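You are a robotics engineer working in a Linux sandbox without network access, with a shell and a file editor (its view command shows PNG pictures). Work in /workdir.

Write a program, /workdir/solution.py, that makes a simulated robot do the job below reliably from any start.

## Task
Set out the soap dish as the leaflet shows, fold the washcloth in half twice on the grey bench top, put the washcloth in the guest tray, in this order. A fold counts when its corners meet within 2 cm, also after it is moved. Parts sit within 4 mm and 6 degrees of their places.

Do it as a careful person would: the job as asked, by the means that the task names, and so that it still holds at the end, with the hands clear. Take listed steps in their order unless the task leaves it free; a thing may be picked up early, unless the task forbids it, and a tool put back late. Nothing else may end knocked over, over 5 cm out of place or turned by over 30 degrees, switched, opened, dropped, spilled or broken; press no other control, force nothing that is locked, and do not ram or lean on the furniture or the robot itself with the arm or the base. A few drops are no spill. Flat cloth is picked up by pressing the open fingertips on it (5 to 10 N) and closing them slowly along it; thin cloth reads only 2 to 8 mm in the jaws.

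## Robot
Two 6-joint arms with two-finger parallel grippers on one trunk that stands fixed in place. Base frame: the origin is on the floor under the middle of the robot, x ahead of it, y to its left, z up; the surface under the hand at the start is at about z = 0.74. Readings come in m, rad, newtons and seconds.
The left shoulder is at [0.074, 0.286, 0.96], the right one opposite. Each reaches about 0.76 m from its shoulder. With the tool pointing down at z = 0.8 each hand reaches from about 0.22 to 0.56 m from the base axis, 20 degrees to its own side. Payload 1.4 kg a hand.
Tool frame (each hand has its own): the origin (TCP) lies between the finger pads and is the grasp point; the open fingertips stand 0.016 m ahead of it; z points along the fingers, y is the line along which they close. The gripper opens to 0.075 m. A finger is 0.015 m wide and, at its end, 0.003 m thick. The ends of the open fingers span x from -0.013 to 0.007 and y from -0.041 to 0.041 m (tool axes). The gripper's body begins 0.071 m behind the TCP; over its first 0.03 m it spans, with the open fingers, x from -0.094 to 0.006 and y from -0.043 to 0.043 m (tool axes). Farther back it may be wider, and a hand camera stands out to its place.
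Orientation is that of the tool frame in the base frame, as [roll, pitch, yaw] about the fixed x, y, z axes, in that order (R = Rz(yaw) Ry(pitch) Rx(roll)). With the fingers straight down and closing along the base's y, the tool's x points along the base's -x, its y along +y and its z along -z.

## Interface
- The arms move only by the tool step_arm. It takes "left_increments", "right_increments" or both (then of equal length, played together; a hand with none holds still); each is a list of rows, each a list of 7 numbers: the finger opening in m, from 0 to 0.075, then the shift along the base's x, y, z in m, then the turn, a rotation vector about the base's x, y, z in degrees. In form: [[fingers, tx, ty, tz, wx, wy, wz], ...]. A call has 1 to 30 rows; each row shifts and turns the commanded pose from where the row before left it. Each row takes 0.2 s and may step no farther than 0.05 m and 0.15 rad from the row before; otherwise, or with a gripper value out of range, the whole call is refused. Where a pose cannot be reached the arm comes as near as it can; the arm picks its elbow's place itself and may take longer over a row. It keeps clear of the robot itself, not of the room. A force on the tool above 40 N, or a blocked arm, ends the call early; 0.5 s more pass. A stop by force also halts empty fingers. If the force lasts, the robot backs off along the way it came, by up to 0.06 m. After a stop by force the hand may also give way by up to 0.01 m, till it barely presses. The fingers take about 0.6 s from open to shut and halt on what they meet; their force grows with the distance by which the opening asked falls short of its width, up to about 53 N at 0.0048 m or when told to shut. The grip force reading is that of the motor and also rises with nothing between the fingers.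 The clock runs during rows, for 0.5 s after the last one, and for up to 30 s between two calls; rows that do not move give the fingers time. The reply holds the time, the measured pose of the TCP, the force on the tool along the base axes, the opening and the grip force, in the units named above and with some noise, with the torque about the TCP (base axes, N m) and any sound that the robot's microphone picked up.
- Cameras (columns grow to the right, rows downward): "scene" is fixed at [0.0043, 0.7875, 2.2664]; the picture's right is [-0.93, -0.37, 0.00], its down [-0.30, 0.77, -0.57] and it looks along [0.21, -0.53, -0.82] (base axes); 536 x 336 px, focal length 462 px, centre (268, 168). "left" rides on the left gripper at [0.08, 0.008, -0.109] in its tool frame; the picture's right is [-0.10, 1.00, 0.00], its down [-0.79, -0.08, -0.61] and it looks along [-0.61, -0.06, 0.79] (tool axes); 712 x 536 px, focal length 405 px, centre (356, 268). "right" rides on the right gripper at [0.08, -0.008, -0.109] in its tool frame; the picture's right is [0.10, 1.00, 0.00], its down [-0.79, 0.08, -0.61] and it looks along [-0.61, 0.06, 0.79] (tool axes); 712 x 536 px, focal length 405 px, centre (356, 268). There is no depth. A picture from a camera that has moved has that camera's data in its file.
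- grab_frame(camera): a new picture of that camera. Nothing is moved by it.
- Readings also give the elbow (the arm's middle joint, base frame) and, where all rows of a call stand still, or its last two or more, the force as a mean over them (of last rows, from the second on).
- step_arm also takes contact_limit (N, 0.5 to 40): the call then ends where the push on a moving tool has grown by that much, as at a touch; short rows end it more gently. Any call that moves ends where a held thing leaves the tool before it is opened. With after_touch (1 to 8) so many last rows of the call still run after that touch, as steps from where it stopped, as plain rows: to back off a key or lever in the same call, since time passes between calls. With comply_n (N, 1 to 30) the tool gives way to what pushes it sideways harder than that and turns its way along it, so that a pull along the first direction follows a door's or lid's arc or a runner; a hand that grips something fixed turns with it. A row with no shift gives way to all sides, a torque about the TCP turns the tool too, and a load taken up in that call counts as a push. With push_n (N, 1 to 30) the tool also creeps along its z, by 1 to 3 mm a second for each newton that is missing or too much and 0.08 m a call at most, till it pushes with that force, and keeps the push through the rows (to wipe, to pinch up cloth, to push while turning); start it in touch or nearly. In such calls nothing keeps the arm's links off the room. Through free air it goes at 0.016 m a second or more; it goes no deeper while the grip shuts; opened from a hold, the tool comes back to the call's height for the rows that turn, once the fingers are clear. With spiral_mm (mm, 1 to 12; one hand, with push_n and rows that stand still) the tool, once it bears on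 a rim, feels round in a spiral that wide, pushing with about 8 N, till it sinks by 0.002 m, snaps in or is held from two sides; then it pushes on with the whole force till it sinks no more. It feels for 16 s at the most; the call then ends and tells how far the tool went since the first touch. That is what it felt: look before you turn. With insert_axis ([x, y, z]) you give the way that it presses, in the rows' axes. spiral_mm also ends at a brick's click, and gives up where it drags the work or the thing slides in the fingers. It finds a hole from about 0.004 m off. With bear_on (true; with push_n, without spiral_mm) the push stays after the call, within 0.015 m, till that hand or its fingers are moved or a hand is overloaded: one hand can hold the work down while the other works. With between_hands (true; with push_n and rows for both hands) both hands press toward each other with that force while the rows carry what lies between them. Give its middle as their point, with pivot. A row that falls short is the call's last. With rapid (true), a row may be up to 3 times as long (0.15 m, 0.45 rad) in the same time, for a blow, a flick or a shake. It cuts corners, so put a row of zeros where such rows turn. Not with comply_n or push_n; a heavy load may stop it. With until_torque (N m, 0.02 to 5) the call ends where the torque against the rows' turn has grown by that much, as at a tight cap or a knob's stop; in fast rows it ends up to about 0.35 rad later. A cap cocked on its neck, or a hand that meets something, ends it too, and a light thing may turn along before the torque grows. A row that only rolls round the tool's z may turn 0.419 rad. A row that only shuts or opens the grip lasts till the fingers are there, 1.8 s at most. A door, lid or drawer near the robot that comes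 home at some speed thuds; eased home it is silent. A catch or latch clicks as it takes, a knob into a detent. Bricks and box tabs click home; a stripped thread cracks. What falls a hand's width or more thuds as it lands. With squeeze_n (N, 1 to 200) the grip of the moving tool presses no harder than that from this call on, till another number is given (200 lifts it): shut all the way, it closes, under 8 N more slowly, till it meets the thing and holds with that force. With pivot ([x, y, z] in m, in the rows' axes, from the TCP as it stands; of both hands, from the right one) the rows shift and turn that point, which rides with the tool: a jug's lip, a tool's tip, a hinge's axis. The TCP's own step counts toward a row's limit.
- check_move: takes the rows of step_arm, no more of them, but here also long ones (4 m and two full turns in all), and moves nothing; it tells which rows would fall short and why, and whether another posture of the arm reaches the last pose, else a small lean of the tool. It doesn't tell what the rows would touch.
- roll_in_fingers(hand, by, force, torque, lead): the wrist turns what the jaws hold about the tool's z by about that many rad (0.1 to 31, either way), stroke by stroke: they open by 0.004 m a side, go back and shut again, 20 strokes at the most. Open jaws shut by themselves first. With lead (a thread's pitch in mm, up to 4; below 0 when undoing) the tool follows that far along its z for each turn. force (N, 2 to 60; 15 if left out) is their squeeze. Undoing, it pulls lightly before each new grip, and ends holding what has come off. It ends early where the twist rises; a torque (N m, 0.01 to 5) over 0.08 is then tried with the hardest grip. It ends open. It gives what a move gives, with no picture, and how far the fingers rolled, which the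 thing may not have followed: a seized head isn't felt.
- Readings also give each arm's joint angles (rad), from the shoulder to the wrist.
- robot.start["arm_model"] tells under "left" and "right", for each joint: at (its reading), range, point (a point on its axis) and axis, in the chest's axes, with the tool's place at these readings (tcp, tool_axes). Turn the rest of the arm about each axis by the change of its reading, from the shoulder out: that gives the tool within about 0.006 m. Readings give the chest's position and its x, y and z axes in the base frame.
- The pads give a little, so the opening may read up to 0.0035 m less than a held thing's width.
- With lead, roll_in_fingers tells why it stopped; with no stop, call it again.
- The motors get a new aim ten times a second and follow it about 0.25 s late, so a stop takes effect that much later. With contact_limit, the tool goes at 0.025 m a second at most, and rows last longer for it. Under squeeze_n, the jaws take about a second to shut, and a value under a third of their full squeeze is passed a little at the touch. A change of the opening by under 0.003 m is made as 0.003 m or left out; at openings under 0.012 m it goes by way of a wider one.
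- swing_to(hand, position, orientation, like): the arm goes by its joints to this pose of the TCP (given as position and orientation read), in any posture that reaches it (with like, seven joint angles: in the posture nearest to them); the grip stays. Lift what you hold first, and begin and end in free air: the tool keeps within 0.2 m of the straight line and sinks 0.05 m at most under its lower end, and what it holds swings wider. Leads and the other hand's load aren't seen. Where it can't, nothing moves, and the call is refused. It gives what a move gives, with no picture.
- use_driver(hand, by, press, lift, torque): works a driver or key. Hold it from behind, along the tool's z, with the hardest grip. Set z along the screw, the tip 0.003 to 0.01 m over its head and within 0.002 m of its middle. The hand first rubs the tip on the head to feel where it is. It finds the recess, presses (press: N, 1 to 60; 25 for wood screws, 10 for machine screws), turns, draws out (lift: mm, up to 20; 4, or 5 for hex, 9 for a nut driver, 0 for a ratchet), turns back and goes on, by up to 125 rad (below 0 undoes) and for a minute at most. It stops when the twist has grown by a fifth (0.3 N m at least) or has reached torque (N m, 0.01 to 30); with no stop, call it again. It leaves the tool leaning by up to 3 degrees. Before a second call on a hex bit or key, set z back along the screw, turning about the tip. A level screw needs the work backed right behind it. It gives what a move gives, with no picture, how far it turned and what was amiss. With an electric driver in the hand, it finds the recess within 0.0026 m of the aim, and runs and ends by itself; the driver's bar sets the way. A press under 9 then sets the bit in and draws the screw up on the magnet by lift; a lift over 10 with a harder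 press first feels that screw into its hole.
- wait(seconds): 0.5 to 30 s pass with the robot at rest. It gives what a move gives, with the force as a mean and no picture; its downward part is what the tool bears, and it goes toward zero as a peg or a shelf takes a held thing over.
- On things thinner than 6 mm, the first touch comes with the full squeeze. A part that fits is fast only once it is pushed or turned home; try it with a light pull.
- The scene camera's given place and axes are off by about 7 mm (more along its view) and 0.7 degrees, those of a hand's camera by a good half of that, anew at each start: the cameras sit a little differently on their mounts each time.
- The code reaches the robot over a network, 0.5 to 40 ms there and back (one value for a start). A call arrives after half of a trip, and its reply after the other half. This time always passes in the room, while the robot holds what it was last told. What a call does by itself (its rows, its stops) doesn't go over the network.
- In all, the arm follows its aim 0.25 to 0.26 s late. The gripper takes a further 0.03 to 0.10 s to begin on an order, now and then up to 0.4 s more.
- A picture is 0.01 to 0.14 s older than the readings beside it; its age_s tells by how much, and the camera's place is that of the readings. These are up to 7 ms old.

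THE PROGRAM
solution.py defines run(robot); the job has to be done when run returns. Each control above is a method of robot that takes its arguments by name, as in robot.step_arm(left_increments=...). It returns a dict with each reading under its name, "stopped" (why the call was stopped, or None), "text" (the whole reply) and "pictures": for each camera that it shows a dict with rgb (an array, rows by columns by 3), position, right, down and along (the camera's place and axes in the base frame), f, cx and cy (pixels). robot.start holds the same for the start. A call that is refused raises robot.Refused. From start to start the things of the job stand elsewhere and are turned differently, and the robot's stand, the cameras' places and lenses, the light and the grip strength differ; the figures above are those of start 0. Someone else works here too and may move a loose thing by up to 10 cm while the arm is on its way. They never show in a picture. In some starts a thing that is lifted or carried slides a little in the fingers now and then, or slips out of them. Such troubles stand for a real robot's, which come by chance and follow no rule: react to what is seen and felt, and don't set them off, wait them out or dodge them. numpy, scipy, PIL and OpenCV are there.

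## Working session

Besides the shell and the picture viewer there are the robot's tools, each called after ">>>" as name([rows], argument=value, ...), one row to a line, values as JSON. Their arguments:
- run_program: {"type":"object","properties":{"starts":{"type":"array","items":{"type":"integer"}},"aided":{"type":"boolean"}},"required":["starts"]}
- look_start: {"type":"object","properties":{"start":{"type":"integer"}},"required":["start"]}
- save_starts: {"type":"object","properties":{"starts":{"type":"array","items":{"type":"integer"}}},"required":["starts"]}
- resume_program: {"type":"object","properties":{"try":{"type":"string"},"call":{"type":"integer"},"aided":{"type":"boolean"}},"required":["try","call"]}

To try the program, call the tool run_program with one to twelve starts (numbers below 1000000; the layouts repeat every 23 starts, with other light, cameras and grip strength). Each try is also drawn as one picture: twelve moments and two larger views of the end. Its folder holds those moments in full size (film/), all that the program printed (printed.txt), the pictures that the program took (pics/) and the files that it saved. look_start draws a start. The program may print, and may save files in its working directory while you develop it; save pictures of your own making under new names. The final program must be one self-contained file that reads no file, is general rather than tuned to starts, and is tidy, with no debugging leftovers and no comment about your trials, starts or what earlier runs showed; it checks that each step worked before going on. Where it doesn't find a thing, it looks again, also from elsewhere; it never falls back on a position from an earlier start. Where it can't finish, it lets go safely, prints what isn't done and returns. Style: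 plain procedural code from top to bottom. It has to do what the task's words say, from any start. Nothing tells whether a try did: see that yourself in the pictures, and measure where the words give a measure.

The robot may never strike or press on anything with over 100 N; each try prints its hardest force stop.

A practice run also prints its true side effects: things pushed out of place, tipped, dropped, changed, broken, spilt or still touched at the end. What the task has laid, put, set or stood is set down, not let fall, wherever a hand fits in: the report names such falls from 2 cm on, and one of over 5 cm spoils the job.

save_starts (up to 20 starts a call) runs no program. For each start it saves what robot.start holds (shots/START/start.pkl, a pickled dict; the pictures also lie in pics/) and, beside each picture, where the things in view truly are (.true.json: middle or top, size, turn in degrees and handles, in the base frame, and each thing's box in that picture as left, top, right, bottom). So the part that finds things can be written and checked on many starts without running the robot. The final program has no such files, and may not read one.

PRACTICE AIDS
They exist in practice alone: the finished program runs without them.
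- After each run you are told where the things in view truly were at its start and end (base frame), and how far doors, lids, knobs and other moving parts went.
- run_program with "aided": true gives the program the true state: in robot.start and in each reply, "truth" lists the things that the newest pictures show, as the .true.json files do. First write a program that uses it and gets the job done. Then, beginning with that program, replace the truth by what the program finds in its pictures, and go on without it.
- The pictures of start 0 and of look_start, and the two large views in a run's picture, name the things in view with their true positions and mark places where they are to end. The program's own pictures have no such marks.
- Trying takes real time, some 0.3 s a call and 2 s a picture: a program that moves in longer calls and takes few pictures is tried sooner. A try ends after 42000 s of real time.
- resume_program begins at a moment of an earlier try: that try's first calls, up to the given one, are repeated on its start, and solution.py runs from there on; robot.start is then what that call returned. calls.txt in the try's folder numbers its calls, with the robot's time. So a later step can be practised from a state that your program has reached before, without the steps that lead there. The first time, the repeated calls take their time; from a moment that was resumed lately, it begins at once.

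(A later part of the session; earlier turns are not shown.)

```bash
cd /workdir && cat src/30_survey.py src/40_parts.py
```

```text
# ------------------------------------------------------------------ looking round

def bearing(hand, point):
    away = point - ARM[hand]["point"][0]
    return np.arctan2(away[1], away[0])


def view_pose(hand, target, distance, axes, above):
    """The pose from which the camera sees the target at this angle above its axis."""
    place, camera_axes = ARM[hand]["camera"]
    return target - axes @ (distance * camera_axes @ [0, -np.sin(above), np.cos(above)] + place), axes


def go_look(hand, target, distance, swing=0.0, lean=-15 * DEG, side=0.0, above=6 * DEG, floor=0.85):
    """Takes a picture of the target from the free pose in reach that is most like the one asked."""
    park(OTHER[hand])
    costs, poses = [], []
    for farther in (0, -0.03, 0.04, 0.08, 0.13, 0.2, 0.3):
        for share in (1, 0.75, 0.5, 0.25, 0):
            for more in np.arange(-20, 56, 5) * DEG:
                axes = tool_axes(bearing(hand, target) + swing * share, lean + more, side * share)
                pose = view_pose(hand, target, distance + farther, axes, above)
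                if pose[0][2] >= floor and 0.16 < pose[0][0] < 0.57 and -27 * DEG < lean + more < 35 * DEG:
                    costs.append((farther / 0.06) ** 2 + ((1 - share) / 0.4) ** 2 + (more / (15 * DEG)) ** 2)
                    poses.append(pose)
    if not poses:
        return None
    costs = np.where(joints_for(hand, poses)[1] > 0.03, costs, np.inf)
    if np.isinf(costs.min()):
        return None
    travel(hand, poses[costs.argmin()], 0.86)
    return still_look(hand)


def still_look(hand):
    """A picture from the hand's camera once the arm has come to rest."""
    for _ in range(3):
        before = hand_pose(hand)
        set_grip(hand, ARM[hand]["grip"], 1)
        if miss(hand, before) < 0.0005:
            break
    return look(hand)


def nearest_hand(point):
    return min(HANDS, key=lambda hand: np.linalg.norm((point - ARM[hand]["point"][0])[:2]))


def turned_like(pose, model):
    """The pose or its half turn, whichever is more like the model."""
    return pose if pose[1][:, 0] @ model[1][:, 0] > 0 else compose(pose, flat_pose(0, 0, 0, np.pi))


def measure(view, name, guess, radius=0.05):
    """Measures a thing that stands upright within radius of the guess; None if it doesn't show there."""
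    if view is None:
        return None
    sure = is_calibrated(view["camera"])
    spread = np.r_[0.01, 0.01, 0.004, DEG, DEG, 5 * DEG] * (1 if sure else [2, 2, 4, 4, 4, 1])
    starts = [guess] + [turned_like(pose, guess) for pose in candidates([view], name, 2, guess[0], radius, guess[0][2])]
    if name == "tray" and name not in THINGS:
        starts += [compose(pose, flat_pose(0, 0, 0, np.pi)) for pose in starts]
    search = 0.02 if name == "tray" and not sure else 0.007
    others = {other: pose for other, pose in THINGS.items() if other not in (name, "tray")
              and np.linalg.norm(pose[0] - guess[0]) > 0.04}
    fits = [fit(view, name, start, spread, search, others) for start in starts]
    fits = [f for f in fits if f and f["count"] > (150 if name == "tray" else 30)]
    best = max(fits, key=lambda f: f["share"], default=None)
    dbg("measure", name, view["camera"], np.round([f["share"] for f in fits], 2), best and (best["count"], ps(best["pose"])))
    return best if best and best["share"] > 0.5 else None


def sight(hand, name, guess, distance, *angles, **options):
    """Goes to look at a thing on the bench, and notes it if it is there."""
    view = go_look(hand, guess[0] + 0.01 * UP, distance, *angles, **options)
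    found = measure(view, name, guess, 0.07)
    if found:
        note_sight(view, name, found)
    return found and view


def overview(hand, shift=0.0):
    """Pictures of this hand's half of the work place."""
    side = 1 if hand == "left" else -1
    views = [go_look(hand, np.array([x, side * y, BENCH_Z]), distance, swing * side + shift, lean, above=14 * DEG, floor=0.89)
             for x, y, distance, swing, lean in ((0.27, 0.15, 0.33, -0.3, -0.4), (0.50, 0.26, 0.43, 0.0, 0.0),
                                                 (0.55, 0.0, 0.45, 0.2, 0.1))]
    return [view for view in views if view]


def confirm(name, guess):
    """Whether the thing stands at the guess, in two pictures from different sides."""
    hand = "right" if name == "tray" else nearest_hand(guess[0])
    distance, floor = (0.32, 0.85) if name == "tray" else (0.23, 0.82)
    known = THINGS.pop(name, None), MARKS.pop(name, None), len(SIGHTS)
    if known[1] and apart(known[0], guess) < 0.01:
        THINGS[name], MARKS[name] = known[:2]
    if sight(hand, name, guess, distance, -20 * DEG, floor=floor):
        mark = MARKS[name]
        for swing in (40 * DEG, -55 * DEG):
            if sight(hand, name, THINGS[name], distance, swing, floor=floor) and MARKS[name] is mark:
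                return True
    del SIGHTS[known[2]:]
    THINGS.pop(name, None)
    MARKS.pop(name, None)
    return False


def find(name, views=()):
    """Looks for a thing on the bench: where it was, in these views, then in new ones from elsewhere."""
    if name in THINGS and confirm(name, levelled(THINGS[name], BENCH_Z)):
        return True
    for shift in (None, 0.0, 0.6, -0.6):
        if shift is not None:
            views = overview("left", shift) + overview("right", shift) + [look("scene")]
        for guess in candidates(views, name, 4) if views else []:
            if confirm(name, guess):
                return True
    return False


def bench_edge(views, axis, inner, outer, across):
    """The first long straight edge of the grey top on the way from inner to outer along this axis."""
    along = np.arange(inner, outer, np.sign(outer - inner) * CELL)
    grid = np.stack(np.meshgrid(along, np.arange(*across, CELL), indexing="ij"), -1)[..., ::1 - 2 * axis]
    total, weight = 0.0, 15.0
    for view in views:
        light, shown = from_above(view, view["log"], BENCH_Z, grid)
        grey = from_above(view, colourful(view), BENCH_Z, grid)[0] < 0.12
        shown = (shown[4:] > 0) & (shown[:-4] > 0) & grey[:-4]
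        step = np.clip((light[4:] - light[:-4]) / 0.2, -1, 1) * shown[..., None]
        total, weight = total + abs(step.sum(1)).max(1), weight + shown.sum(1)
    score = ndimage.gaussian_filter1d(total / weight, 1.5)
    peaks = (score == ndimage.maximum_filter1d(score, 15)) & (score > 0.65 * score.max())
    dbg("edge", axis, along[2:-2][peaks], score[peaks], score[:max(1, peaks.argmax() - 8)].max())
    return along[2 + peaks.argmax()]


def map_bench(views):
    """Notes the bench top's edges, and the cells on which something coloured lies."""
    total, weight = 0.0, 0.01
    for view in views:
        colour, shown = from_above(refresh(view), colourful(view), BENCH_Z + 0.005)
        total, weight = total + shown * (colour > 0.15), weight + shown
    BENCH["taken"] = total / weight > 0.6
    BENCH["front"] = bench_edge(views, 0, 0.38, 0.12, (-0.45, 0.2))
    BENCH["left"] = bench_edge(views, 1, 0.15, 0.55, (BENCH["front"] + 0.02, 0.75))


def survey():
    """Calibrates the cameras and arms on the tray and the parts, and finds the bench top's edges."""
    views = {hand: overview(hand) for hand in HANDS}
    park("right")
    scene = look("scene")
    for hand in HANDS:
        calibrate_camera(hand, views[hand])
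    if not find("tray", [refresh(view) for view in views["left"] + views["right"]] + [scene]):
        return False
    for hand, stands in (("right", ((0.30, 45, 10, 12), (0.26, 0, 10, -15), (0.28, -50, 0, 0), (0.33, -40, -25, 12))),
                         ("left", ((0.42, 0, -20, 0), (0.36, 25, -10, 12), (0.34, -35, -10, -12), (0.28, -10, 0, 0)))):
        for distance, *angles in stands:
            view = sight(hand, "tray", THINGS["tray"], distance, *np.array(angles) * DEG, floor=0.88 if hand == "left" else 0.85)
            views[hand] += [view] if view else []
    for hand in HANDS:
        calibrate_camera(hand, views[hand])
    calibrate()
    views = views["left"] + views["right"]
    map_bench(views)
    for name in PARTS:
        if not find(name, [refresh(view) for view in views] + [scene]):
            return False
    for hand in HANDS:
        for name in PARTS:
            if hand != nearest_hand(THINGS[name][0]):
                sight(hand, name, THINGS[name], 0.25, floor=0.85)
    map_bench(views)
    return True


# ------------------------------------------------------------------ choosing how to take a part

LEANS = np.arange(-20, 36, 5) * DEG
SIDES = (0, -3, 3, -6, 6)   # sideways tilts that a grip may have, in degrees
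GRIP_HEIGHT = {"dish": 0.007, "rest": 0.011, "soap": 0.009}   # of the fingertips above a part's foot
SEAT = {"dish": TRAY_FLOOR, "rest": TRAY_FLOOR + 0.004, "soap": TRAY_FLOOR + 0.026}   # its foot in the tray
RIM = {"dish": DECK, "rest": TRAY_FLOOR + 0.018, "soap": TRAY_FLOOR + 0.026}          # what it has to clear


def grip_on(name, lean, flip=0.0, side=0.0, height=0.0):
    """The fingertips' pose in a part's own frame."""
    return (max(height, GRIP_HEIGHT[name]) + 0.007 * abs(np.sin(lean))) * UP, tool_axes(flip, lean, side)


def grip_costs(hand, name, poses, sides=(0,)):
    """For each pose of a part and each lean: the cost of the best grip in reach, and its flip and side tilt."""
    choices = np.array([(flip, side * DEG) for flip in (0, np.pi) for side in sides])
    grips = [grip_on(name, lean, *choice) for lean in LEANS for choice in choices]
    tips = [compose(pose, grip) for pose in poses for grip in grips]
    room = np.minimum(joints_for(hand, tips)[1], joints_for(hand, [raised(tip, 0.035) for tip in tips])[1])
    room = room.reshape(len(poses), len(LEANS), len(choices))
    costs = (abs(choices[:, 1]) / (2 * DEG) + ((LEANS[:, None] - 5 * DEG) / (22 * DEG)) ** 2
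             + np.where(room > 0.015, 0.1 / (abs(room) + 0.05), np.inf))
    return costs.min(2), choices[costs.argmin(2)]


def clearance(without):
    """For each cell of the grid, how far it is to the bench's edges and to all things but this one."""
    free = ~BENCH["taken"] & (bench_margin(GRID) > -0.015)
    for name, (position, axes) in THINGS.items():
        if name != without:
            free &= (abs((GRID - position[:2]) @ axes[:2, :2]) > SHAPES[name]["size"][:2] / 2).any(2)
    return ndimage.distance_transform_edt(free) * CELL


def seat_of(name, tray):
    return compose(tray, flat_pose(0, POCKET_Y, SEAT[name], 0))


def at_seat(name):
    return np.linalg.norm(THINGS[name][0] - seat_of(name, THINGS["tray"])[0]) < 0.02


def plan_carry(name):
    """The hand and lean for a part, and the free spot to take it to first if it can't go to the tray at once."""
    take = {hand: grip_costs(hand, name, [THINGS[name]], SIDES)[0][0] for hand in HANDS}
    put = grip_costs("right", name, [seat_of(name, THINGS["tray"])], SIDES + (-9, 9))[0][0]
    plans = [((take["right"] + put).min(), "right", LEANS[(take["right"] + put).argmin()], None)]
    free = clearance(name)[::10, ::10]
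    cells = GRID[::10, ::10]
    near = (free > 0.055) & (cells[..., 0] < 0.58) & (cells[..., 1] > THINGS["tray"][0][1])
    near &= np.linalg.norm(cells - ARM["right"]["point"][0][:2], axis=2) < 0.62
    spots = [flat_pose(*cell, BENCH_Z, yaw) for cell in cells[near] for yaw in np.arange(0, np.pi, 15 * DEG)]
    if spots and plans[0][0] > 5 and not at_seat(name):
        there = {hand: grip_costs(hand, name, spots)[0] for hand in HANDS}
        onwards = (there["right"] + put).min(1) + np.repeat(0.1 / np.minimum(free[near], 0.08), 12)
        for hand in HANDS:
            costs = take[hand] + there[hand] + onwards[:, None]
            spot, lean = np.unravel_index(costs.argmin(), costs.shape)
            plans.append((costs.min() + 2, hand, LEANS[lean], spots[spot]))
    cost, *plan = min(plans, key=lambda plan: plan[0])
    dbg("plan", name, [(round(float(p[0]), 1), p[1], round(p[2] / DEG), p[3] and ps(p[3])) for p in plans])
    return plan if np.isfinite(cost) else None


# ------------------------------------------------------------------ moving a part

def holds(hand, name):
    return abs(ARM[hand]["width"] - SHAPES[name]["size"][1] + 0.001) < 0.006


def take_part(hand, name, lean):
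    """Grips a part and lifts it a little. Gives its pose in the hand, or None."""
    pose, again = THINGS[name], at_seat(name)
    flip, side = grip_costs(hand, name, [pose], SIDES + (-9, 9))[1][0, abs(LEANS - lean).argmin()]
    height = RIM[name] + 0.003 + BENCH_Z - pose[0][2] if again else 0.0
    grip = grip_on(name, lean, flip, side, height)
    park(OTHER[hand])
    ARM[hand]["grip"] = OPEN if again else min(OPEN, SHAPES[name]["size"][1] + 0.02)
    travel(hand, raised(compose(pose, grip), 0.045), 0.85)
    for above in (0.022, 0.0):
        found = measure(still_look(hand), name, pose, 0.02)
        if found and apart(found["pose"], pose) < 0.025:
            pose = levelled(found["pose"], found["pose"][0][2])
        elif not again:
            return back_off(hand)
        dbg("take", name, ps(pose), "hand", ps(hand_pose(hand)))
        move({hand: raised(compose(pose, grip), above)}, 0.008, 0.0015)
    MARKS.pop(name, None)
    dbg("grip at", (hand_pose(hand)[0] - compose(pose, grip)[0]) * 1000, miss(hand, compose(pose, grip)))
    set_grip(hand, 0.0, 8, squeeze_n=25)
    dbg("width", ARM[hand]["width"])
    if not holds(hand, name):
        return let_go(hand)
    held = compose(inverse(hand_pose(hand)), pose)
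    move({hand: raised(hand_pose(hand), 0.03)}, 0.01)
    upright = inverse(grip_on(name, lean, flip))
    return part_in_hand(still_look(hand), name, (held[0] * [1, 0, 1], upright[1])) or let_go(hand)


def part_in_hand(view, name, held, thorough=True):
    """Measures anew how a part lies in the hand; None if it is gone."""
    spread = np.r_[0.005, 0.003, 0.003, 1.5 * DEG, 5 * DEG, 2 * DEG]
    if not holds(view["camera"], name):
        return None
    for shift, pitch in ((0, 0), (-0.01, 0), (0.01, 0), (0, -0.2), (0, 0.2))[:5 if thorough else 1]:
        start = compose(compose(view["hand"], held), (shift * X, turn(pitch * Y)))
        found = fit(view, name, start, spread, 0.005)
        dbg("held", name, found and (round(float(found["share"]), 2), found["count"], compose(inverse(compose(view["hand"], held)), found["pose"])[0] * 1000, turn_of((view["hand"][1] @ held[1]).T @ found["pose"][1]) / DEG))
        if found and found["share"] > 0.5:
            return compose(inverse(view["hand"]), found["pose"])
    return held


def let_go(hand):
    set_grip(hand, OPEN, 4)
    back_off(hand)


def hand_for(hand, goal, held):
    """The fingertips' pose that puts the held part at the goal, tipped sideways if it is out of reach otherwise."""
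    for side in (0, -2, 2, -4, 4, -6, 6, -9, 9):
        tipped = goal[0] + 0.029 * abs(side) * DEG * UP, goal[1] @ turn(side * DEG * X)
        pose = compose(tipped, inverse(held))
        if in_reach(hand, [pose, raised(pose, 0.02)], 0.005):
            return pose
    return None


def carry(hand, held, goal, height):
    """Takes the held part to this height over the goal, turned the way that is in reach. Gives that goal."""
    def ease(end):
        pose = compose(end, inverse(held))
        facing = abs(wrap(yaw_of(pose[1]) + np.pi - bearing(hand, end[0]))) < 2.1
        return joints_for(hand, [pose])[1][0] + (hand_for(hand, end, held) is not None) + facing

    goal = max(goal, compose(goal, flat_pose(0, 0, 0, np.pi)), key=ease)
    travel(hand, raised(hand_for(hand, goal, held) or compose(goal, inverse(held)), height), 0.84)
    return goal


def set_on_bench(hand, name, held, spot):
    """Sets the held part down at a spot, or beside it if something has come to lie there."""
    for _ in range(4):
        spot = carry(hand, held, spot, 0.025)
        held = part_in_hand(still_look(hand), name, held)
        if not held:
            break
        THINGS[name] = spot
        move({hand: raised(compose(spot, inverse(held)), -0.005)}, 0.005, touching=True)
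        dbg("set on bench", compose(hand_pose(hand), held)[0][2] - BENCH_Z)
        if compose(hand_pose(hand), held)[0][2] < BENCH_Z + 0.008:
            break
        BENCH["taken"] |= np.linalg.norm(GRID - spot[0][:2], axis=2) < 0.04
        cells = GRID[clearance(name) > 0.055]
        spot = np.r_[min(cells, key=lambda cell: np.linalg.norm(cell - spot[0][:2] + [0.02, 0])), BENCH_Z], spot[1]
    let_go(hand)
    return bool(held)


def draw_nearer(name):
    """Slides a part that is out of reach towards the nearest arm, with the fingertips pressed on its top."""
    hand, (position, axes) = nearest_hand(THINGS[name][0]), THINGS[name]
    yaw, size = bearing(hand, position), SHAPES[name]["size"]
    spot = position - 0.25 * size[0] * axes[:, 0] * (axes[:, 0] @ heading(yaw))
    spot[2] += 0.004 if name == "dish" else size[2]
    lean = next((lean for lean in np.arange(15, 45, 3) * DEG
                 if in_reach(hand, [(spot + 0.03 * UP, tool_axes(yaw, lean))], 0.15)), 45 * DEG)
    park(OTHER[hand])
    pose = spot + 0.007 * np.sin(lean) * UP, tool_axes(yaw, lean)
    ARM[hand]["grip"] = OPEN
    travel(hand, raised(pose, 0.045), 0.85)
    found = measure(still_look(hand), name, THINGS[name], 0.02)
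    if not found:
        return back_off(hand)
    pose = pose[0] + found["pose"][0] - position, pose[1]
    set_grip(hand, 0.016, 4)
    move({hand: raised(pose, 0.008)}, 0.01, 0.002)
    move({hand: pose}, 0.005, touching=True)
    press([hand], 5)
    free = clearance(name)

    def room(way):
        cells = ((position - np.outer([0.04, 0.08], heading(way)))[:, :2] - GRID[0, 0]) // CELL
        return min(*free[tuple(cells.astype(int).T)], 0.045) - 0.015 * abs(way - yaw)

    way = max(yaw + np.arange(-50, 51, 10) * DEG, key=room)
    dbg("draw", name, hand, lean / DEG, (way - yaw) / DEG, ps(hand_pose(hand)), pose[0])
    move({hand: (hand_pose(hand)[0] - 0.07 * heading(way), pose[1])}, 0.005, push=5)
    dbg("drawn", ps(hand_pose(hand)))
    move({hand: (hand_pose(hand)[0] - 0.02 * pose[1][:, 2] + 0.04 * UP, pose[1])}, 0.01)
    set_grip(hand, OPEN, 3)
    MARKS.pop(name, None)
    THINGS[name] = position - 0.06 * heading(way), axes


# ------------------------------------------------------------------ seating a part

SUNK = {"dish": 0.0045, "rest": 0.008, "soap": 0.004}   # a held part that is no higher over its seat is in it


def around(name, tray):
    """The tray and the parts that come before this one, in their places."""
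    return {"tray": tray} | {part: seat_of(part, tray) for part in PARTS[:PARTS.index(name)]}


def tray_in_view(view, name, part, tray, first):
    """The tray's pose as a picture of a part at its seat shows it; once the dish is in, it is the measure."""
    others = around(name, tray) | {name: part}
    spread = np.r_[0.003, 0.003, 0.002, 0.5 * DEG, 0.5 * DEG, 0.7 * DEG] * (2.0 if first else 0.5)
    seen = None
    if first or name == "dish":
        found = fit(view, "tray", tray, spread, 0.01 if first else 0.0025, without(others, "tray"))
        dbg("tray in view", found and (round(float(found["share"]), 2), found["count"], compose(inverse(tray), found["pose"])[0] * 1000, turn_of(tray[1].T @ found["pose"][1]) / DEG))
        if found and found["share"] > 0.45 and found["count"] > 40:
            seen = tray = found["pose"]
    if name != "dish":
        others = without(around(name, tray), "dish") | {name: part}
        found = fit(view, "dish", seat_of("dish", tray), spread, 0.007 if first else 0.003, others)
        dbg("dish in view", found and (round(float(found["share"]), 2), found["count"], compose(inverse(seat_of("dish", tray)), found["pose"])[0] * 1000, turn_of(tray[1].T @ found["pose"][1]) / DEG))
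        if found and found["share"] > 0.6 and found["count"] > 22:
            seen = compose(found["pose"], inverse(flat_pose(0, POCKET_Y, SEAT["dish"], 0)))
    return seen


def without(things, name):
    return {other: pose for other, pose in things.items() if other != name}


def look_at_seat(hand, name, job, first=False):
    """Measures the held part and its seat in one picture, and notes in job how they lie to each other."""
    view = still_look(hand)
    job["held"] = part_in_hand(view, name, job["held"], first)
    if not job["held"]:
        return False
    part = compose(view["hand"], job["held"])
    seen = tray_in_view(view, name, part, job["tray"], first)
    job["tray"] = seen or job["tray"]
    goal = turned_like(seat_of(name, job["tray"]), part)
    shift, yaw = goal[0] - part[0], wrap(yaw_of(goal[1]) - yaw_of(part[1]))
    job.update(goal=goal, part=part, shift=shift, yaw=yaw, above=-shift[2], astray=np.linalg.norm([*shift[:2], 0.04 * yaw]))
    dbg("off", name, compose(inverse(goal), part)[0] * 1000, turn_of(goal[1].T @ part[1]) / DEG)
    return bool(seen) or not first


def hover(hand, name, job, height):
    pose = hand_for(hand, job["goal"], job["held"]) or compose(job["goal"], inverse(job["held"]))
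    move({hand: raised(pose, RIM[name] - SEAT[name] + height)}, 0.008, 0.0012)
    return look_at_seat(hand, name, job)


def line_up_and_lower(hand, name, job):
    """One attempt to bring the held part from over its seat into it; False if the part is lost."""
    if not hover(hand, name, job, 0.004):
        return False
    for _ in range(4):
        if job["astray"] < 0.0009:
            break
        if job["astray"] > 0.005:
            hover(hand, name, job, 0.004)
        else:
            nudge(hand, job["part"][0], job["shift"], job["yaw"])
            look_at_seat(hand, name, job)
        if not job["held"]:
            return False
    depth = job["above"] - (0.001 if name == "rest" else -0.001)
    move({hand: raised(hand_pose(hand), -depth)}, 0.003, touching=True)
    dbg("lowered")
    if look_at_seat(hand, name, job) and job["above"] > SUNK[name] and name != "soap":
        send({hand: still_rows([0.0] * 5)}, push_n=8, spiral_mm=4, insert_axis=[0, 0, -1])
        dbg("spiral", ROBOT["reply"]["stopped"], [l[:300] for l in ROBOT["reply"]["text"].split("\n") if not l.startswith(("left_", "right_", "chest", "time_s", "right joints"))])
        forget_lead(hand)
        look_at_seat(hand, name, job)
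    return bool(job["held"])


def set_in_tray(hand, name, held):
    """Takes the held part to its seat, lines it up in pictures that show both, lowers it and lets go."""
    job = {"held": held}
    for last in (False, True):
        job["tray"] = THINGS["tray"]
        carry(hand, job["held"], seat_of(name, job["tray"]), RIM[name] - SEAT[name] + 0.035)
        if look_at_seat(hand, name, job, True) or not job["held"] or last:
            break
        back_off(hand)
        find_tray_with(OTHER[hand])
    if job["held"] and hover(hand, name, job, 0.014):
        for _ in range(4):
            if not line_up_and_lower(hand, name, job):
                break
            if job["above"] < SUNK[name] and (name == "dish" or job["astray"] < 0.0018):
                break
    let_go(hand)
    if job["held"]:
        THINGS[name] = job["goal"]
        note_tray(job["tray"])
    return bool(job["held"])


def note_tray(pose):
    """The tray slides easily; once it has, it is a new landmark."""
    if apart(pose, THINGS["tray"], 0.1) > 0.005:
        MARKS.pop("tray", None)
        THINGS["tray"] = levelled(pose, BENCH_Z)


def find_tray_with(hand):
    """Looks for the tray near its last place, with the hand that holds nothing."""
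    guess = THINGS["tray"]
    for distance in (0.42, 0.36):
        found = measure(go_look(hand, guess[0], distance, lean=-20 * DEG, floor=0.88), "tray", guess, 0.14)
        if found:
            guess = found["pose"]
    note_tray(guess)
    park(hand)


def is_seated(name):
    """Looks whether a part sits in its place, from a second side if in doubt."""
    for swing in (0, 40 * DEG, -40 * DEG):
        goal = seat_of(name, THINGS["tray"])
        view = go_look("right", goal[0], 0.2, swing, -20 * DEG, above=10 * DEG, floor=0.83)
        tray = view and tray_in_view(view, name, goal, THINGS["tray"], True)
        if not tray:
            continue
        goal = seat_of(name, tray)
        loose = 1.0 if name == "dish" else 0.12
        found = fit(view, name, goal, np.r_[0.004, 0.004, 0.004 * loose, 4 * DEG * loose, 4 * DEG * loose, 4 * DEG],
                    0.007, around(name, tray))
        if not found:
            continue
        shift, axes = compose(inverse(goal), found["pose"])
        dbg("seated", name, found["share"], found["count"], shift * 1000, turn_of(axes) / DEG)
        share, distance = {"dish": (0.7, 0.005), "rest": (0.16, 0.006), "soap": (0.35, 0.003)}[name]
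        if (found["share"] > share and np.linalg.norm(shift) < distance
                and np.linalg.norm(turn_of(axes)[:2]) < 2.2 * DEG and abs(yaw_of(axes)) < 4 * DEG):
            return True
    return False


def set_out(name):
    """Brings a part to its place in the tray, by way of a nearer spot if need be."""
    for _ in range(9):
        plan = plan_carry(name)
        if plan:
            hand, lean, spot = plan
            held = take_part(hand, name, lean)
            if held and spot:
                if set_on_bench(hand, name, held, spot):
                    continue
            elif held and set_in_tray(hand, name, held):
                if is_seated(name):
                    return True
                continue
        else:
            draw_nearer(name)
        if not find(name):
            break
    return False
```

```bash
cd /workdir && cat src/50_cloth.py
```

```text
# ------------------------------------------------------------------ seeing the cloth

SIDE = 0.272    # of the cloth when it lies flat
FINE = 0.001    # cell of its outline


def cloth_outline(views, middle, level=BENCH_Z + 0.002, span=0.3):
    """The outline of the green patch near middle that all the views agree on: points 1 mm apart,
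    anticlockwise, and for each whether it is the cloth's own edge and not that of a view."""
    grid = grid_over(middle[:2] - span, middle[:2] + span, FINE)
    green, seen = np.ones(grid.shape[:2], bool), np.zeros(grid.shape[:2], bool)
    for view in views:
        view = view | {"blind": ndimage.maximum_filter(view["blind"], 15)}
        tone, shown = from_above(view, cv2.blur(shade(view, GREEN), (3, 3)), level, grid)
        green &= (tone > 0.27) | (shown == 0)
        seen |= shown > 0
    mask = cv2.morphologyEx((green & seen).astype(np.uint8), cv2.MORPH_CLOSE, np.ones((3, 3)))
    mask = cv2.morphologyEx(mask, cv2.MORPH_OPEN, np.ones((3, 3)))
    contour = max(cv2.findContours(mask, cv2.RETR_EXTERNAL, cv2.CHAIN_APPROX_NONE)[0], key=cv2.contourArea, default=None)
    if contour is None or cv2.contourArea(contour) * FINE ** 2 < 0.004:
        return None
    columns, rows = contour[::-1 if cv2.contourArea(contour, True) > 0 else 1, 0].T
    points = ndimage.gaussian_filter1d(grid[rows, columns], 1.0, axis=0, mode="wrap")
    along = np.cumsum(np.linalg.norm(points - np.roll(points, 1, 0), axis=1))
    even = np.searchsorted(along, np.arange(0, along[-1], FINE))
    sure = ndimage.minimum_filter(seen, 7, mode="constant")[rows, columns]
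    return {"points": points[even], "sure": sure[even], "middle": np.r_[(points.min(0) + points.max(0)) / 2, BENCH_Z]}


def sharp_corners(outline):
    """The outline's sharp corners: place, heading into the cloth, and how unlike a square's corner each is."""
    points = outline["points"] @ [1, 1j]
    legs = {count: (np.roll(points, -count) - points, np.roll(points, count) - points) for count in (12, 32)}
    near, far = (np.angle(behind / (ahead + 1e-9)) % (2 * np.pi) for ahead, behind in legs.values())
    sharp = (near + far == ndimage.minimum_filter1d(near + far, 41, mode="wrap")) & (np.maximum(near, far) < 135 * DEG)
    sharp &= ndimage.minimum_filter1d(outline["sure"], 25, mode="wrap") & (bench_margin(outline["points"]) > -0.005)
    return [{"place": np.r_[outline["points"][i], BENCH_Z], "inwards": np.angle(legs[32][0][i]) + far[i] / 2,
             "cost": (max(near[i] - 95 * DEG, 0) / (15 * DEG)) ** 2 + ((far[i] - 90 * DEG) / (25 * DEG)) ** 2}
            for i in np.flatnonzero(sharp)]


def box_of(outline, yaw=0.0):
    """The four straight sides that follow an outline, as a box whose x axis is near yaw: its pose, size and
    corners (near right, far right, far left, near left), and how far the outline strays from it."""
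    points = outline["points"]
    angle = cv2.minAreaRect((points * 1000).astype(np.float32))[2] * DEG
    axes = yaw_matrix(yaw + wrap(angle - yaw, np.pi / 2))[:2, :2]
    local = points @ axes
    low, high = local.min(0), local.max(0)
    lines = {}
    for axis in (0, 1):
        inner = outline["sure"] & (abs(local[:, 1 - axis] - (low + high)[1 - axis] / 2) < 0.42 * (high - low)[1 - axis])
        for end, edge in ((-1, low[axis]), (1, high[axis])):
            side = local[inner & (abs(local[:, axis] - edge) < 0.25 * (high - low)[axis])]
            lines[axis, end] = np.polyfit(side[:, 1 - axis], side[:, axis], 1) if len(side) > 30 else (0.0, edge)
    corners = []
    for sx, sy in ((-1, -1), (1, -1), (1, 1), (-1, 1)):
        (a, b), (c, d) = lines[0, sx], lines[1, sy]
        corners.append(axes @ np.linalg.solve([[1, -a], [-c, 1]], [b, d]))
    corners = np.c_[corners, np.full(4, BENCH_Z)]
    along, across = np.array([[-1, 1, 1, -1], [-1, -1, 1, 1]]) @ corners / 2
    both = unit(along) + unit(np.cross(across, UP))
    strays = [abs(cv2.pointPolygonTest(corners[:, :2].astype(np.float32), point, True))
              for point in points[outline["sure"]].tolist()]
    return {"pose": (corners.mean(0), yaw_matrix(np.arctan2(both[1], both[0]))), "corners": corners,
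            "size": np.linalg.norm([along, across], axis=1), "stray": max(strays, default=1.0),
            "gaps": np.linalg.norm(points - corners[:, None, :2], axis=2).min(1)}


def look_at_cloth(middle, distance=0.42):
    """The cloth's outline in pictures from both hands, with the fingers shut and out of the way."""
    for _ in range(3):
        views = []
        for hand in HANDS:
            ARM[hand]["grip"] = 0.0
            views.append(go_look(hand, np.r_[middle[:2], BENCH_Z], distance, lean=-25 * DEG, above=0.0))
        outline = cloth_outline([view for view in views if view], middle)
        if not outline or np.linalg.norm((outline["middle"] - middle)[:2]) < 0.06:
            break
        middle = outline["middle"]
    return outline


def find_cloth():
    """Looks for the cloth where the fixed camera shows it, and then all over the bench."""
    for hand in HANDS:
        park(hand)
    middle = work_place(SIDE / 2)
    rough = cloth_outline([look("scene")], middle, span=0.36)
    for place in ([rough["middle"]] if rough else []) + [middle, middle - 0.15 * Y, middle + 0.15 * Y]:
        outline = look_at_cloth(place)
        if outline:
            return outline
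    return None


def work_place(half_width):
    """The middle of the free part of the bench that both hands reach, for a cloth of this half width."""
    position, axes = THINGS["tray"]
    tray_edge = position[1] + abs(axes[1, :2]) @ SHAPES["tray"]["size"][:2] / 2
    y = min(max(0.02, tray_edge + half_width + 0.04), BENCH["left"] - half_width - 0.03)
    return np.array([max(BENCH["front"] + 0.17, 0.39), y, BENCH_Z])


# ------------------------------------------------------------------ handling the cloth

def pinch_pose(hand, point, yaw, least=10 * DEG):
    """The fingertips' pose for a pinch at this point, leaning as little as the reach allows; or None."""
    for lean in np.arange(least, 33 * DEG, 2 * DEG):
        pose = point, tool_axes(yaw, lean)
        if in_reach(hand, [pose, raised(pose, 0.06)], 0.06):
            return pose
    return None


def glide(stops, step=0.02, **options):
    """Takes the fingertips through these poses without a halt, tipping the tools where the reach needs it."""
    last, paths = {hand: hand_pose(hand) for hand in stops[0]}, {hand: [] for hand in stops[0]}
    for stop in stops:
        count = 1 + int(max(apart(last[hand], pose, 0.18) for hand, pose in stop.items()) / step)
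        for hand, pose in stop.items():
            paths[hand] += [lifted_joints(hand, between(last[hand], pose, (i + 1) / count)) for i in range(count)]
        last = stop
    return follow(paths, **options)


def shifted(poses, shift):
    return {hand: (pose[0] + shift, pose[1]) for hand, pose in poses.items()}


def holds_cloth(hands):
    return all(ARM[hand]["width"] > 0.001 for hand in hands)


def hover_over(hand, pose, opening, height=0.06):
    """Goes over a place where the cloth is to be pinched, and gives its outline as seen from there."""
    ARM[hand]["grip"] = opening
    travel(hand, raised(pose, height), 0.84)
    return cloth_outline([still_look(hand)], pose[0])


def pinch(poses, thickness=0.003):
    """Presses the open fingertips on the cloth, closes them slowly along it and lifts it a little."""
    move(shifted(poses, (thickness + 0.009) * UP), 0.012, 0.0015)
    dbg("over", [(hand_pose(hand)[0] - poses[hand][0]) * 1000 for hand in poses])
    move(shifted(poses, (thickness - 0.002) * UP), 0.005, touching=True)
    for _ in range(3):
        press(poses, 7)
        dbg("pressed", [(hand_pose(hand)[0] - poses[hand][0]) * 1000 for hand in poses])
        widths = {hand: min(ARM[hand]["width"], ARM[hand]["grip"]) for hand in poses}
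        steps = np.arange(1, 3 + max(max(widths.values()) - 0.012, 0) // 0.004) * 0.004
        if send({hand: still_rows(list(np.where(width - steps > 0.0119, width - steps, 0.0)) + [0.0, 0.0])
                 for hand, width in widths.items()}, squeeze_n=200):
            break
    dbg("closed", [((hand_pose(hand)[0] - poses[hand][0]) * 1000, ARM[hand]["width"]) for hand in poses])
    for hand in poses:
        ARM[hand]["grip"] = 0.0
    glide([shifted(poses, (thickness + 0.022) * UP)], 0.01)
    return holds_cloth(poses)


def release(hands, opening=0.03):
    """Opens the fingers on cloth that lies on something, and takes them up clear of it."""
    for hand in hands:
        ARM[hand]["grip"] = opening
    for _ in range(2):
        if send({hand: still_rows([opening] * 3) for hand in hands}):
            break
    glide([{hand: raised(hand_pose(hand), 0.07) for hand in hands}], 0.014)


def drape(ends, way, length, run_up):
    """Lays down cloth that hangs from the hands: they sink along way to the poses ends, and it trails behind."""
    foot = {hand: (pose[0] * [1, 1, 0] + BENCH_Z * UP, pose[1]) for hand, pose in ends.items()}
    glide([shifted(foot, 1.14 * length * UP - run_up * way)], rest=3)
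    dbg("hanging", cloth_log("hanging"))
    glide([shifted(foot, 0.92 * length * UP - (run_up - 0.1 * length) * way),
           shifted(foot, (0.3 * length + 0.008) * UP - 0.45 * length * way), ends], 0.008 + 0.04 * length)
    dbg("draped", [(hand_pose(hand)[0] - ends[hand][0]) * 1000 for hand in ends], cloth_log("draped"))
    held = holds_cloth(ends)
    release(ends)
    return held


# ------------------------------------------------------------------ spreading the cloth

def corner_grip(hand, corner, way):
    """How to pinch a corner so that it lies untwisted once the hands have drawn the cloth along way:
    the cost, the pose of the pinch and the hand's last heading; None if out of reach."""
    last = np.angle(-way[0] + (-1j if hand == "left" else 1j))
    for cost, twist in enumerate(np.array([0, 20, -20, 40, -40, 60, -60, 90, -90]) * DEG):
        pose = pinch_pose(hand, corner["place"] + 0.019 * heading(corner["inwards"]), corner["inwards"] + twist)
        if pose and abs(wrap(last + twist)) < 95 * DEG:
            return corner["cost"] + 0.3 * cost, pose, wrap(last + twist)
    return None


def choose_corners(outline, tried):
    """The two corners of the outline that most likely are the ends of one of the cloth's edges."""
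    corners, plans = sharp_corners(outline), []
    for left in corners:
        for right in corners:
            edge = left["place"] - right["place"]
            if not 0.14 < np.linalg.norm(edge) < SIDE + 0.02 or unit(edge)[1] < 0.4:
                continue
            way = X * np.sign(np.cross(edge, outline["points"].mean(0) @ np.eye(2, 3) - right["place"])[2])
            grips = corner_grip("left", left, way), corner_grip("right", right, way)
            repeats = sum(np.linalg.norm([left["place"] - a, right["place"] - b]) < 0.03 for a, b in tried)
            if all(grips):
                plans.append((grips[0][0] + grips[1][0] - min(np.linalg.norm(edge), 0.22) / 0.015 + 2 * repeats,
                              {"left": left, "right": right}, way))
    dbg("corners", [(c["place"][:2].round(3).tolist(), round(c["inwards"] / DEG), round(float(c["cost"]), 1)) for c in corners])
    dbg("pairs", [(round(float(p[0]), 1), p[1]["left"]["place"][:2].round(3).tolist(), p[1]["right"]["place"][:2].round(3).tolist(), p[2][0]) for p in plans])
    return min(plans, key=lambda plan: plan[0])[1:] if plans else None


def take_corner(hand, corner, way):
    """Pinches a corner after a close look at it. Gives the heading in which the hand is to lay it down, or None."""
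    for _ in range(2):
        outline = hover_over(hand, corner_grip(hand, corner, way)[1], 0.03)
        near = [c for c in (sharp_corners(outline) if outline else []) if np.linalg.norm(c["place"] - corner["place"]) < 0.025]
        dbg("corner", hand, corner, near)
        grip = near and corner_grip(hand, min(near, key=lambda c: c["cost"]), way)
        if not grip:
            break
        if pinch({hand: grip[1]}):
            return grip[2]
    return None


def spread(corners, way):
    """Lifts the cloth by two corners, stretches their edge and draws it down flat onto the bench."""
    yaws = {}
    park("right")
    for hand in HANDS:
        yaws[hand] = take_corner(hand, corners[hand], way)
        if yaws[hand] is None:
            return release(yaws)
        if hand == "left":
            away = hand_pose(hand)[0] - corners["right"]["place"] - 0.025 * UP
            room = max(0.205 - np.linalg.norm(away), 0.0)
            glide([{hand: (hand_pose(hand)[0] + room * unit(away) + 0.005 * UP, tool_axes(0.0, 10 * DEG))}])
    middle = work_place(SIDE / 2)

    def stretched(x, z, half, share):
        return {hand: (np.array([x, middle[1] + side * half, z]), tool_axes(share * yaws[hand], 10 * DEG))
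                for hand, side in zip(HANDS, (1, -1))}

    glide([{hand: raised(hand_pose(hand), 0.08) for hand in HANDS}, stretched(0.37, 1.04, 0.11, 0.4)])
    glide([stretched(0.37, 1.04, 0.12, 0.8)], 0.012)
    dbg("stretched", hand_pose("left")[0] - hand_pose("right")[0])
    drape(stretched(middle[0] + 0.12 * way[0], BENCH_Z + 0.012, 0.12, 0.8), way, 0.255, 0.27)


# ------------------------------------------------------------------ folding the cloth

def box_near(outline, box):
    """The box as a closer look shows it, if it still lies there."""
    seen = outline and box_of(outline, yaw_of(box["pose"][1]))
    dbg("box near", seen and (((seen["corners"] - box["corners"])[:, :2] * 1000).round().tolist(), seen["size"], seen["stray"]))
    return seen if seen and np.linalg.norm(seen["pose"][0] - box["pose"][0]) < 0.03 else None


def side_grip(hand, box, offset=0.0025):
    """The pose for a pinch at the middle of the box's left or right side."""
    side = 1 if hand == "left" else -1
    axes = box["pose"][1]
    point = box["corners"][[2, 3] if hand == "left" else [0, 1]].mean(0) + axes @ [offset, -side * 0.018, 0]
    return pinch_pose(hand, point, yaw_of(axes) - side * np.pi / 2, 12 * DEG)


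def fold_first(box):
    """Pinches the flat cloth at the middle of both sides, lifts it till the halves hang together, and lays it down."""
    poses = {}
    for hand in HANDS:
        pose = side_grip(hand, box)
        seen = pose and box_near(hover_over(hand, pose, 0.03), box)
        poses[hand] = seen and side_grip(hand, seen)
        if not poses[hand]:
            return False
    dbg("fold 1 at", [ps(p) for p in poses.values()])
    if not pinch(poses):
        release(HANDS)
        return False
    glide([shifted(poses, 0.15 * UP)])
    half = np.linalg.norm(poses["left"][0] - poses["right"][0]) / 2 + 0.001
    middle = work_place(SIDE / 2) + [-0.065, 0.0, 0.009]
    return drape({hand: (middle + side * half * Y, tool_axes(-side * np.pi / 2, 12 * DEG))
                  for hand, side in zip(HANDS, (1, -1))}, -X, 0.125, 0.16)


def fold_second(box, opening=0.04, offset=0.005):
    """Pinches the strip at its middle, lifts it till the halves hang together, and lays it down."""
    end = work_place(SIDE / 4) + [-0.02, -0.06, 0.015]
    hand = nearest_hand(end + 0.08 * Y)
    park(OTHER[hand])
    pose = pinch_pose(hand, box["pose"][0], yaw_of(box["pose"][1]))
    seen = pose and box_near(hover_over(hand, pose, opening, 0.09), box)
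    pose = seen and pinch_pose(hand, seen["pose"][0] + offset * seen["pose"][1][:, 1], yaw_of(seen["pose"][1]))
    if not pose:
        return False
    dbg("fold 2 at", ps(pose))
    if not pinch({hand: pose}, 0.006):
        release([hand])
        return False
    glide([{hand: raised(pose, 0.15)}])
    return drape({hand: (end, seen["pose"][1].T @ pose[1])}, -Y, 0.125, 0.16)


# ------------------------------------------------------------------ carrying the cloth

def take_folded(box, opening=0.04, inset=0.012):
    """Pinches the folded cloth at the middle of its right side, where the second fold is."""
    def grip(box):
        axes = box["pose"][1]
        return pinch_pose("right", box["corners"][:2].mean(0) + inset * axes[:, 1], yaw_of(axes), 14 * DEG)

    park("left")
    seen = grip(box) and box_near(hover_over("right", grip(box), opening), box)
    pose = seen and grip(seen)
    if not pose:
        return False
    dbg("carry at", ps(pose))
    if not pinch({"right": pose}, 0.010):
        release(["right"])
        return False
    inwards = seen["pose"][1][:, 1]
    glide([{"right": (pose[0] + 0.03 * inwards + 0.09 * UP, pose[1])}, {"right": (pose[0] + 0.05 * inwards + 0.17 * UP, pose[1])}])
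    return holds_cloth(["right"])


def well_ends(tray):
    """Where the hand ends when it draws the cloth across the tray's compartment, and which way it goes."""
    well = compose(tray, flat_pose(0, WELL_Y, TRAY_FLOOR, 0))
    yaw = bearing("right", well[0]) + wrap(yaw_of(well[1]) + np.pi / 2 - bearing("right", well[0]), np.pi)
    way = heading(yaw - np.pi / 2)
    return {"right": (well[0] + 0.06 * way + 0.015 * UP, tool_axes(yaw, 14 * DEG))}, way


def lay_in_tray():
    ends, way = well_ends(THINGS["tray"])
    glide([shifted(ends, 0.19 * UP - 0.06 * way)], 0.025)
    found = measure(still_look("right"), "tray", THINGS["tray"], 0.12)
    if found:
        note_tray(found["pose"])
        ends, way = well_ends(found["pose"])
    return drape(ends, way, 0.13, 0.135)
```

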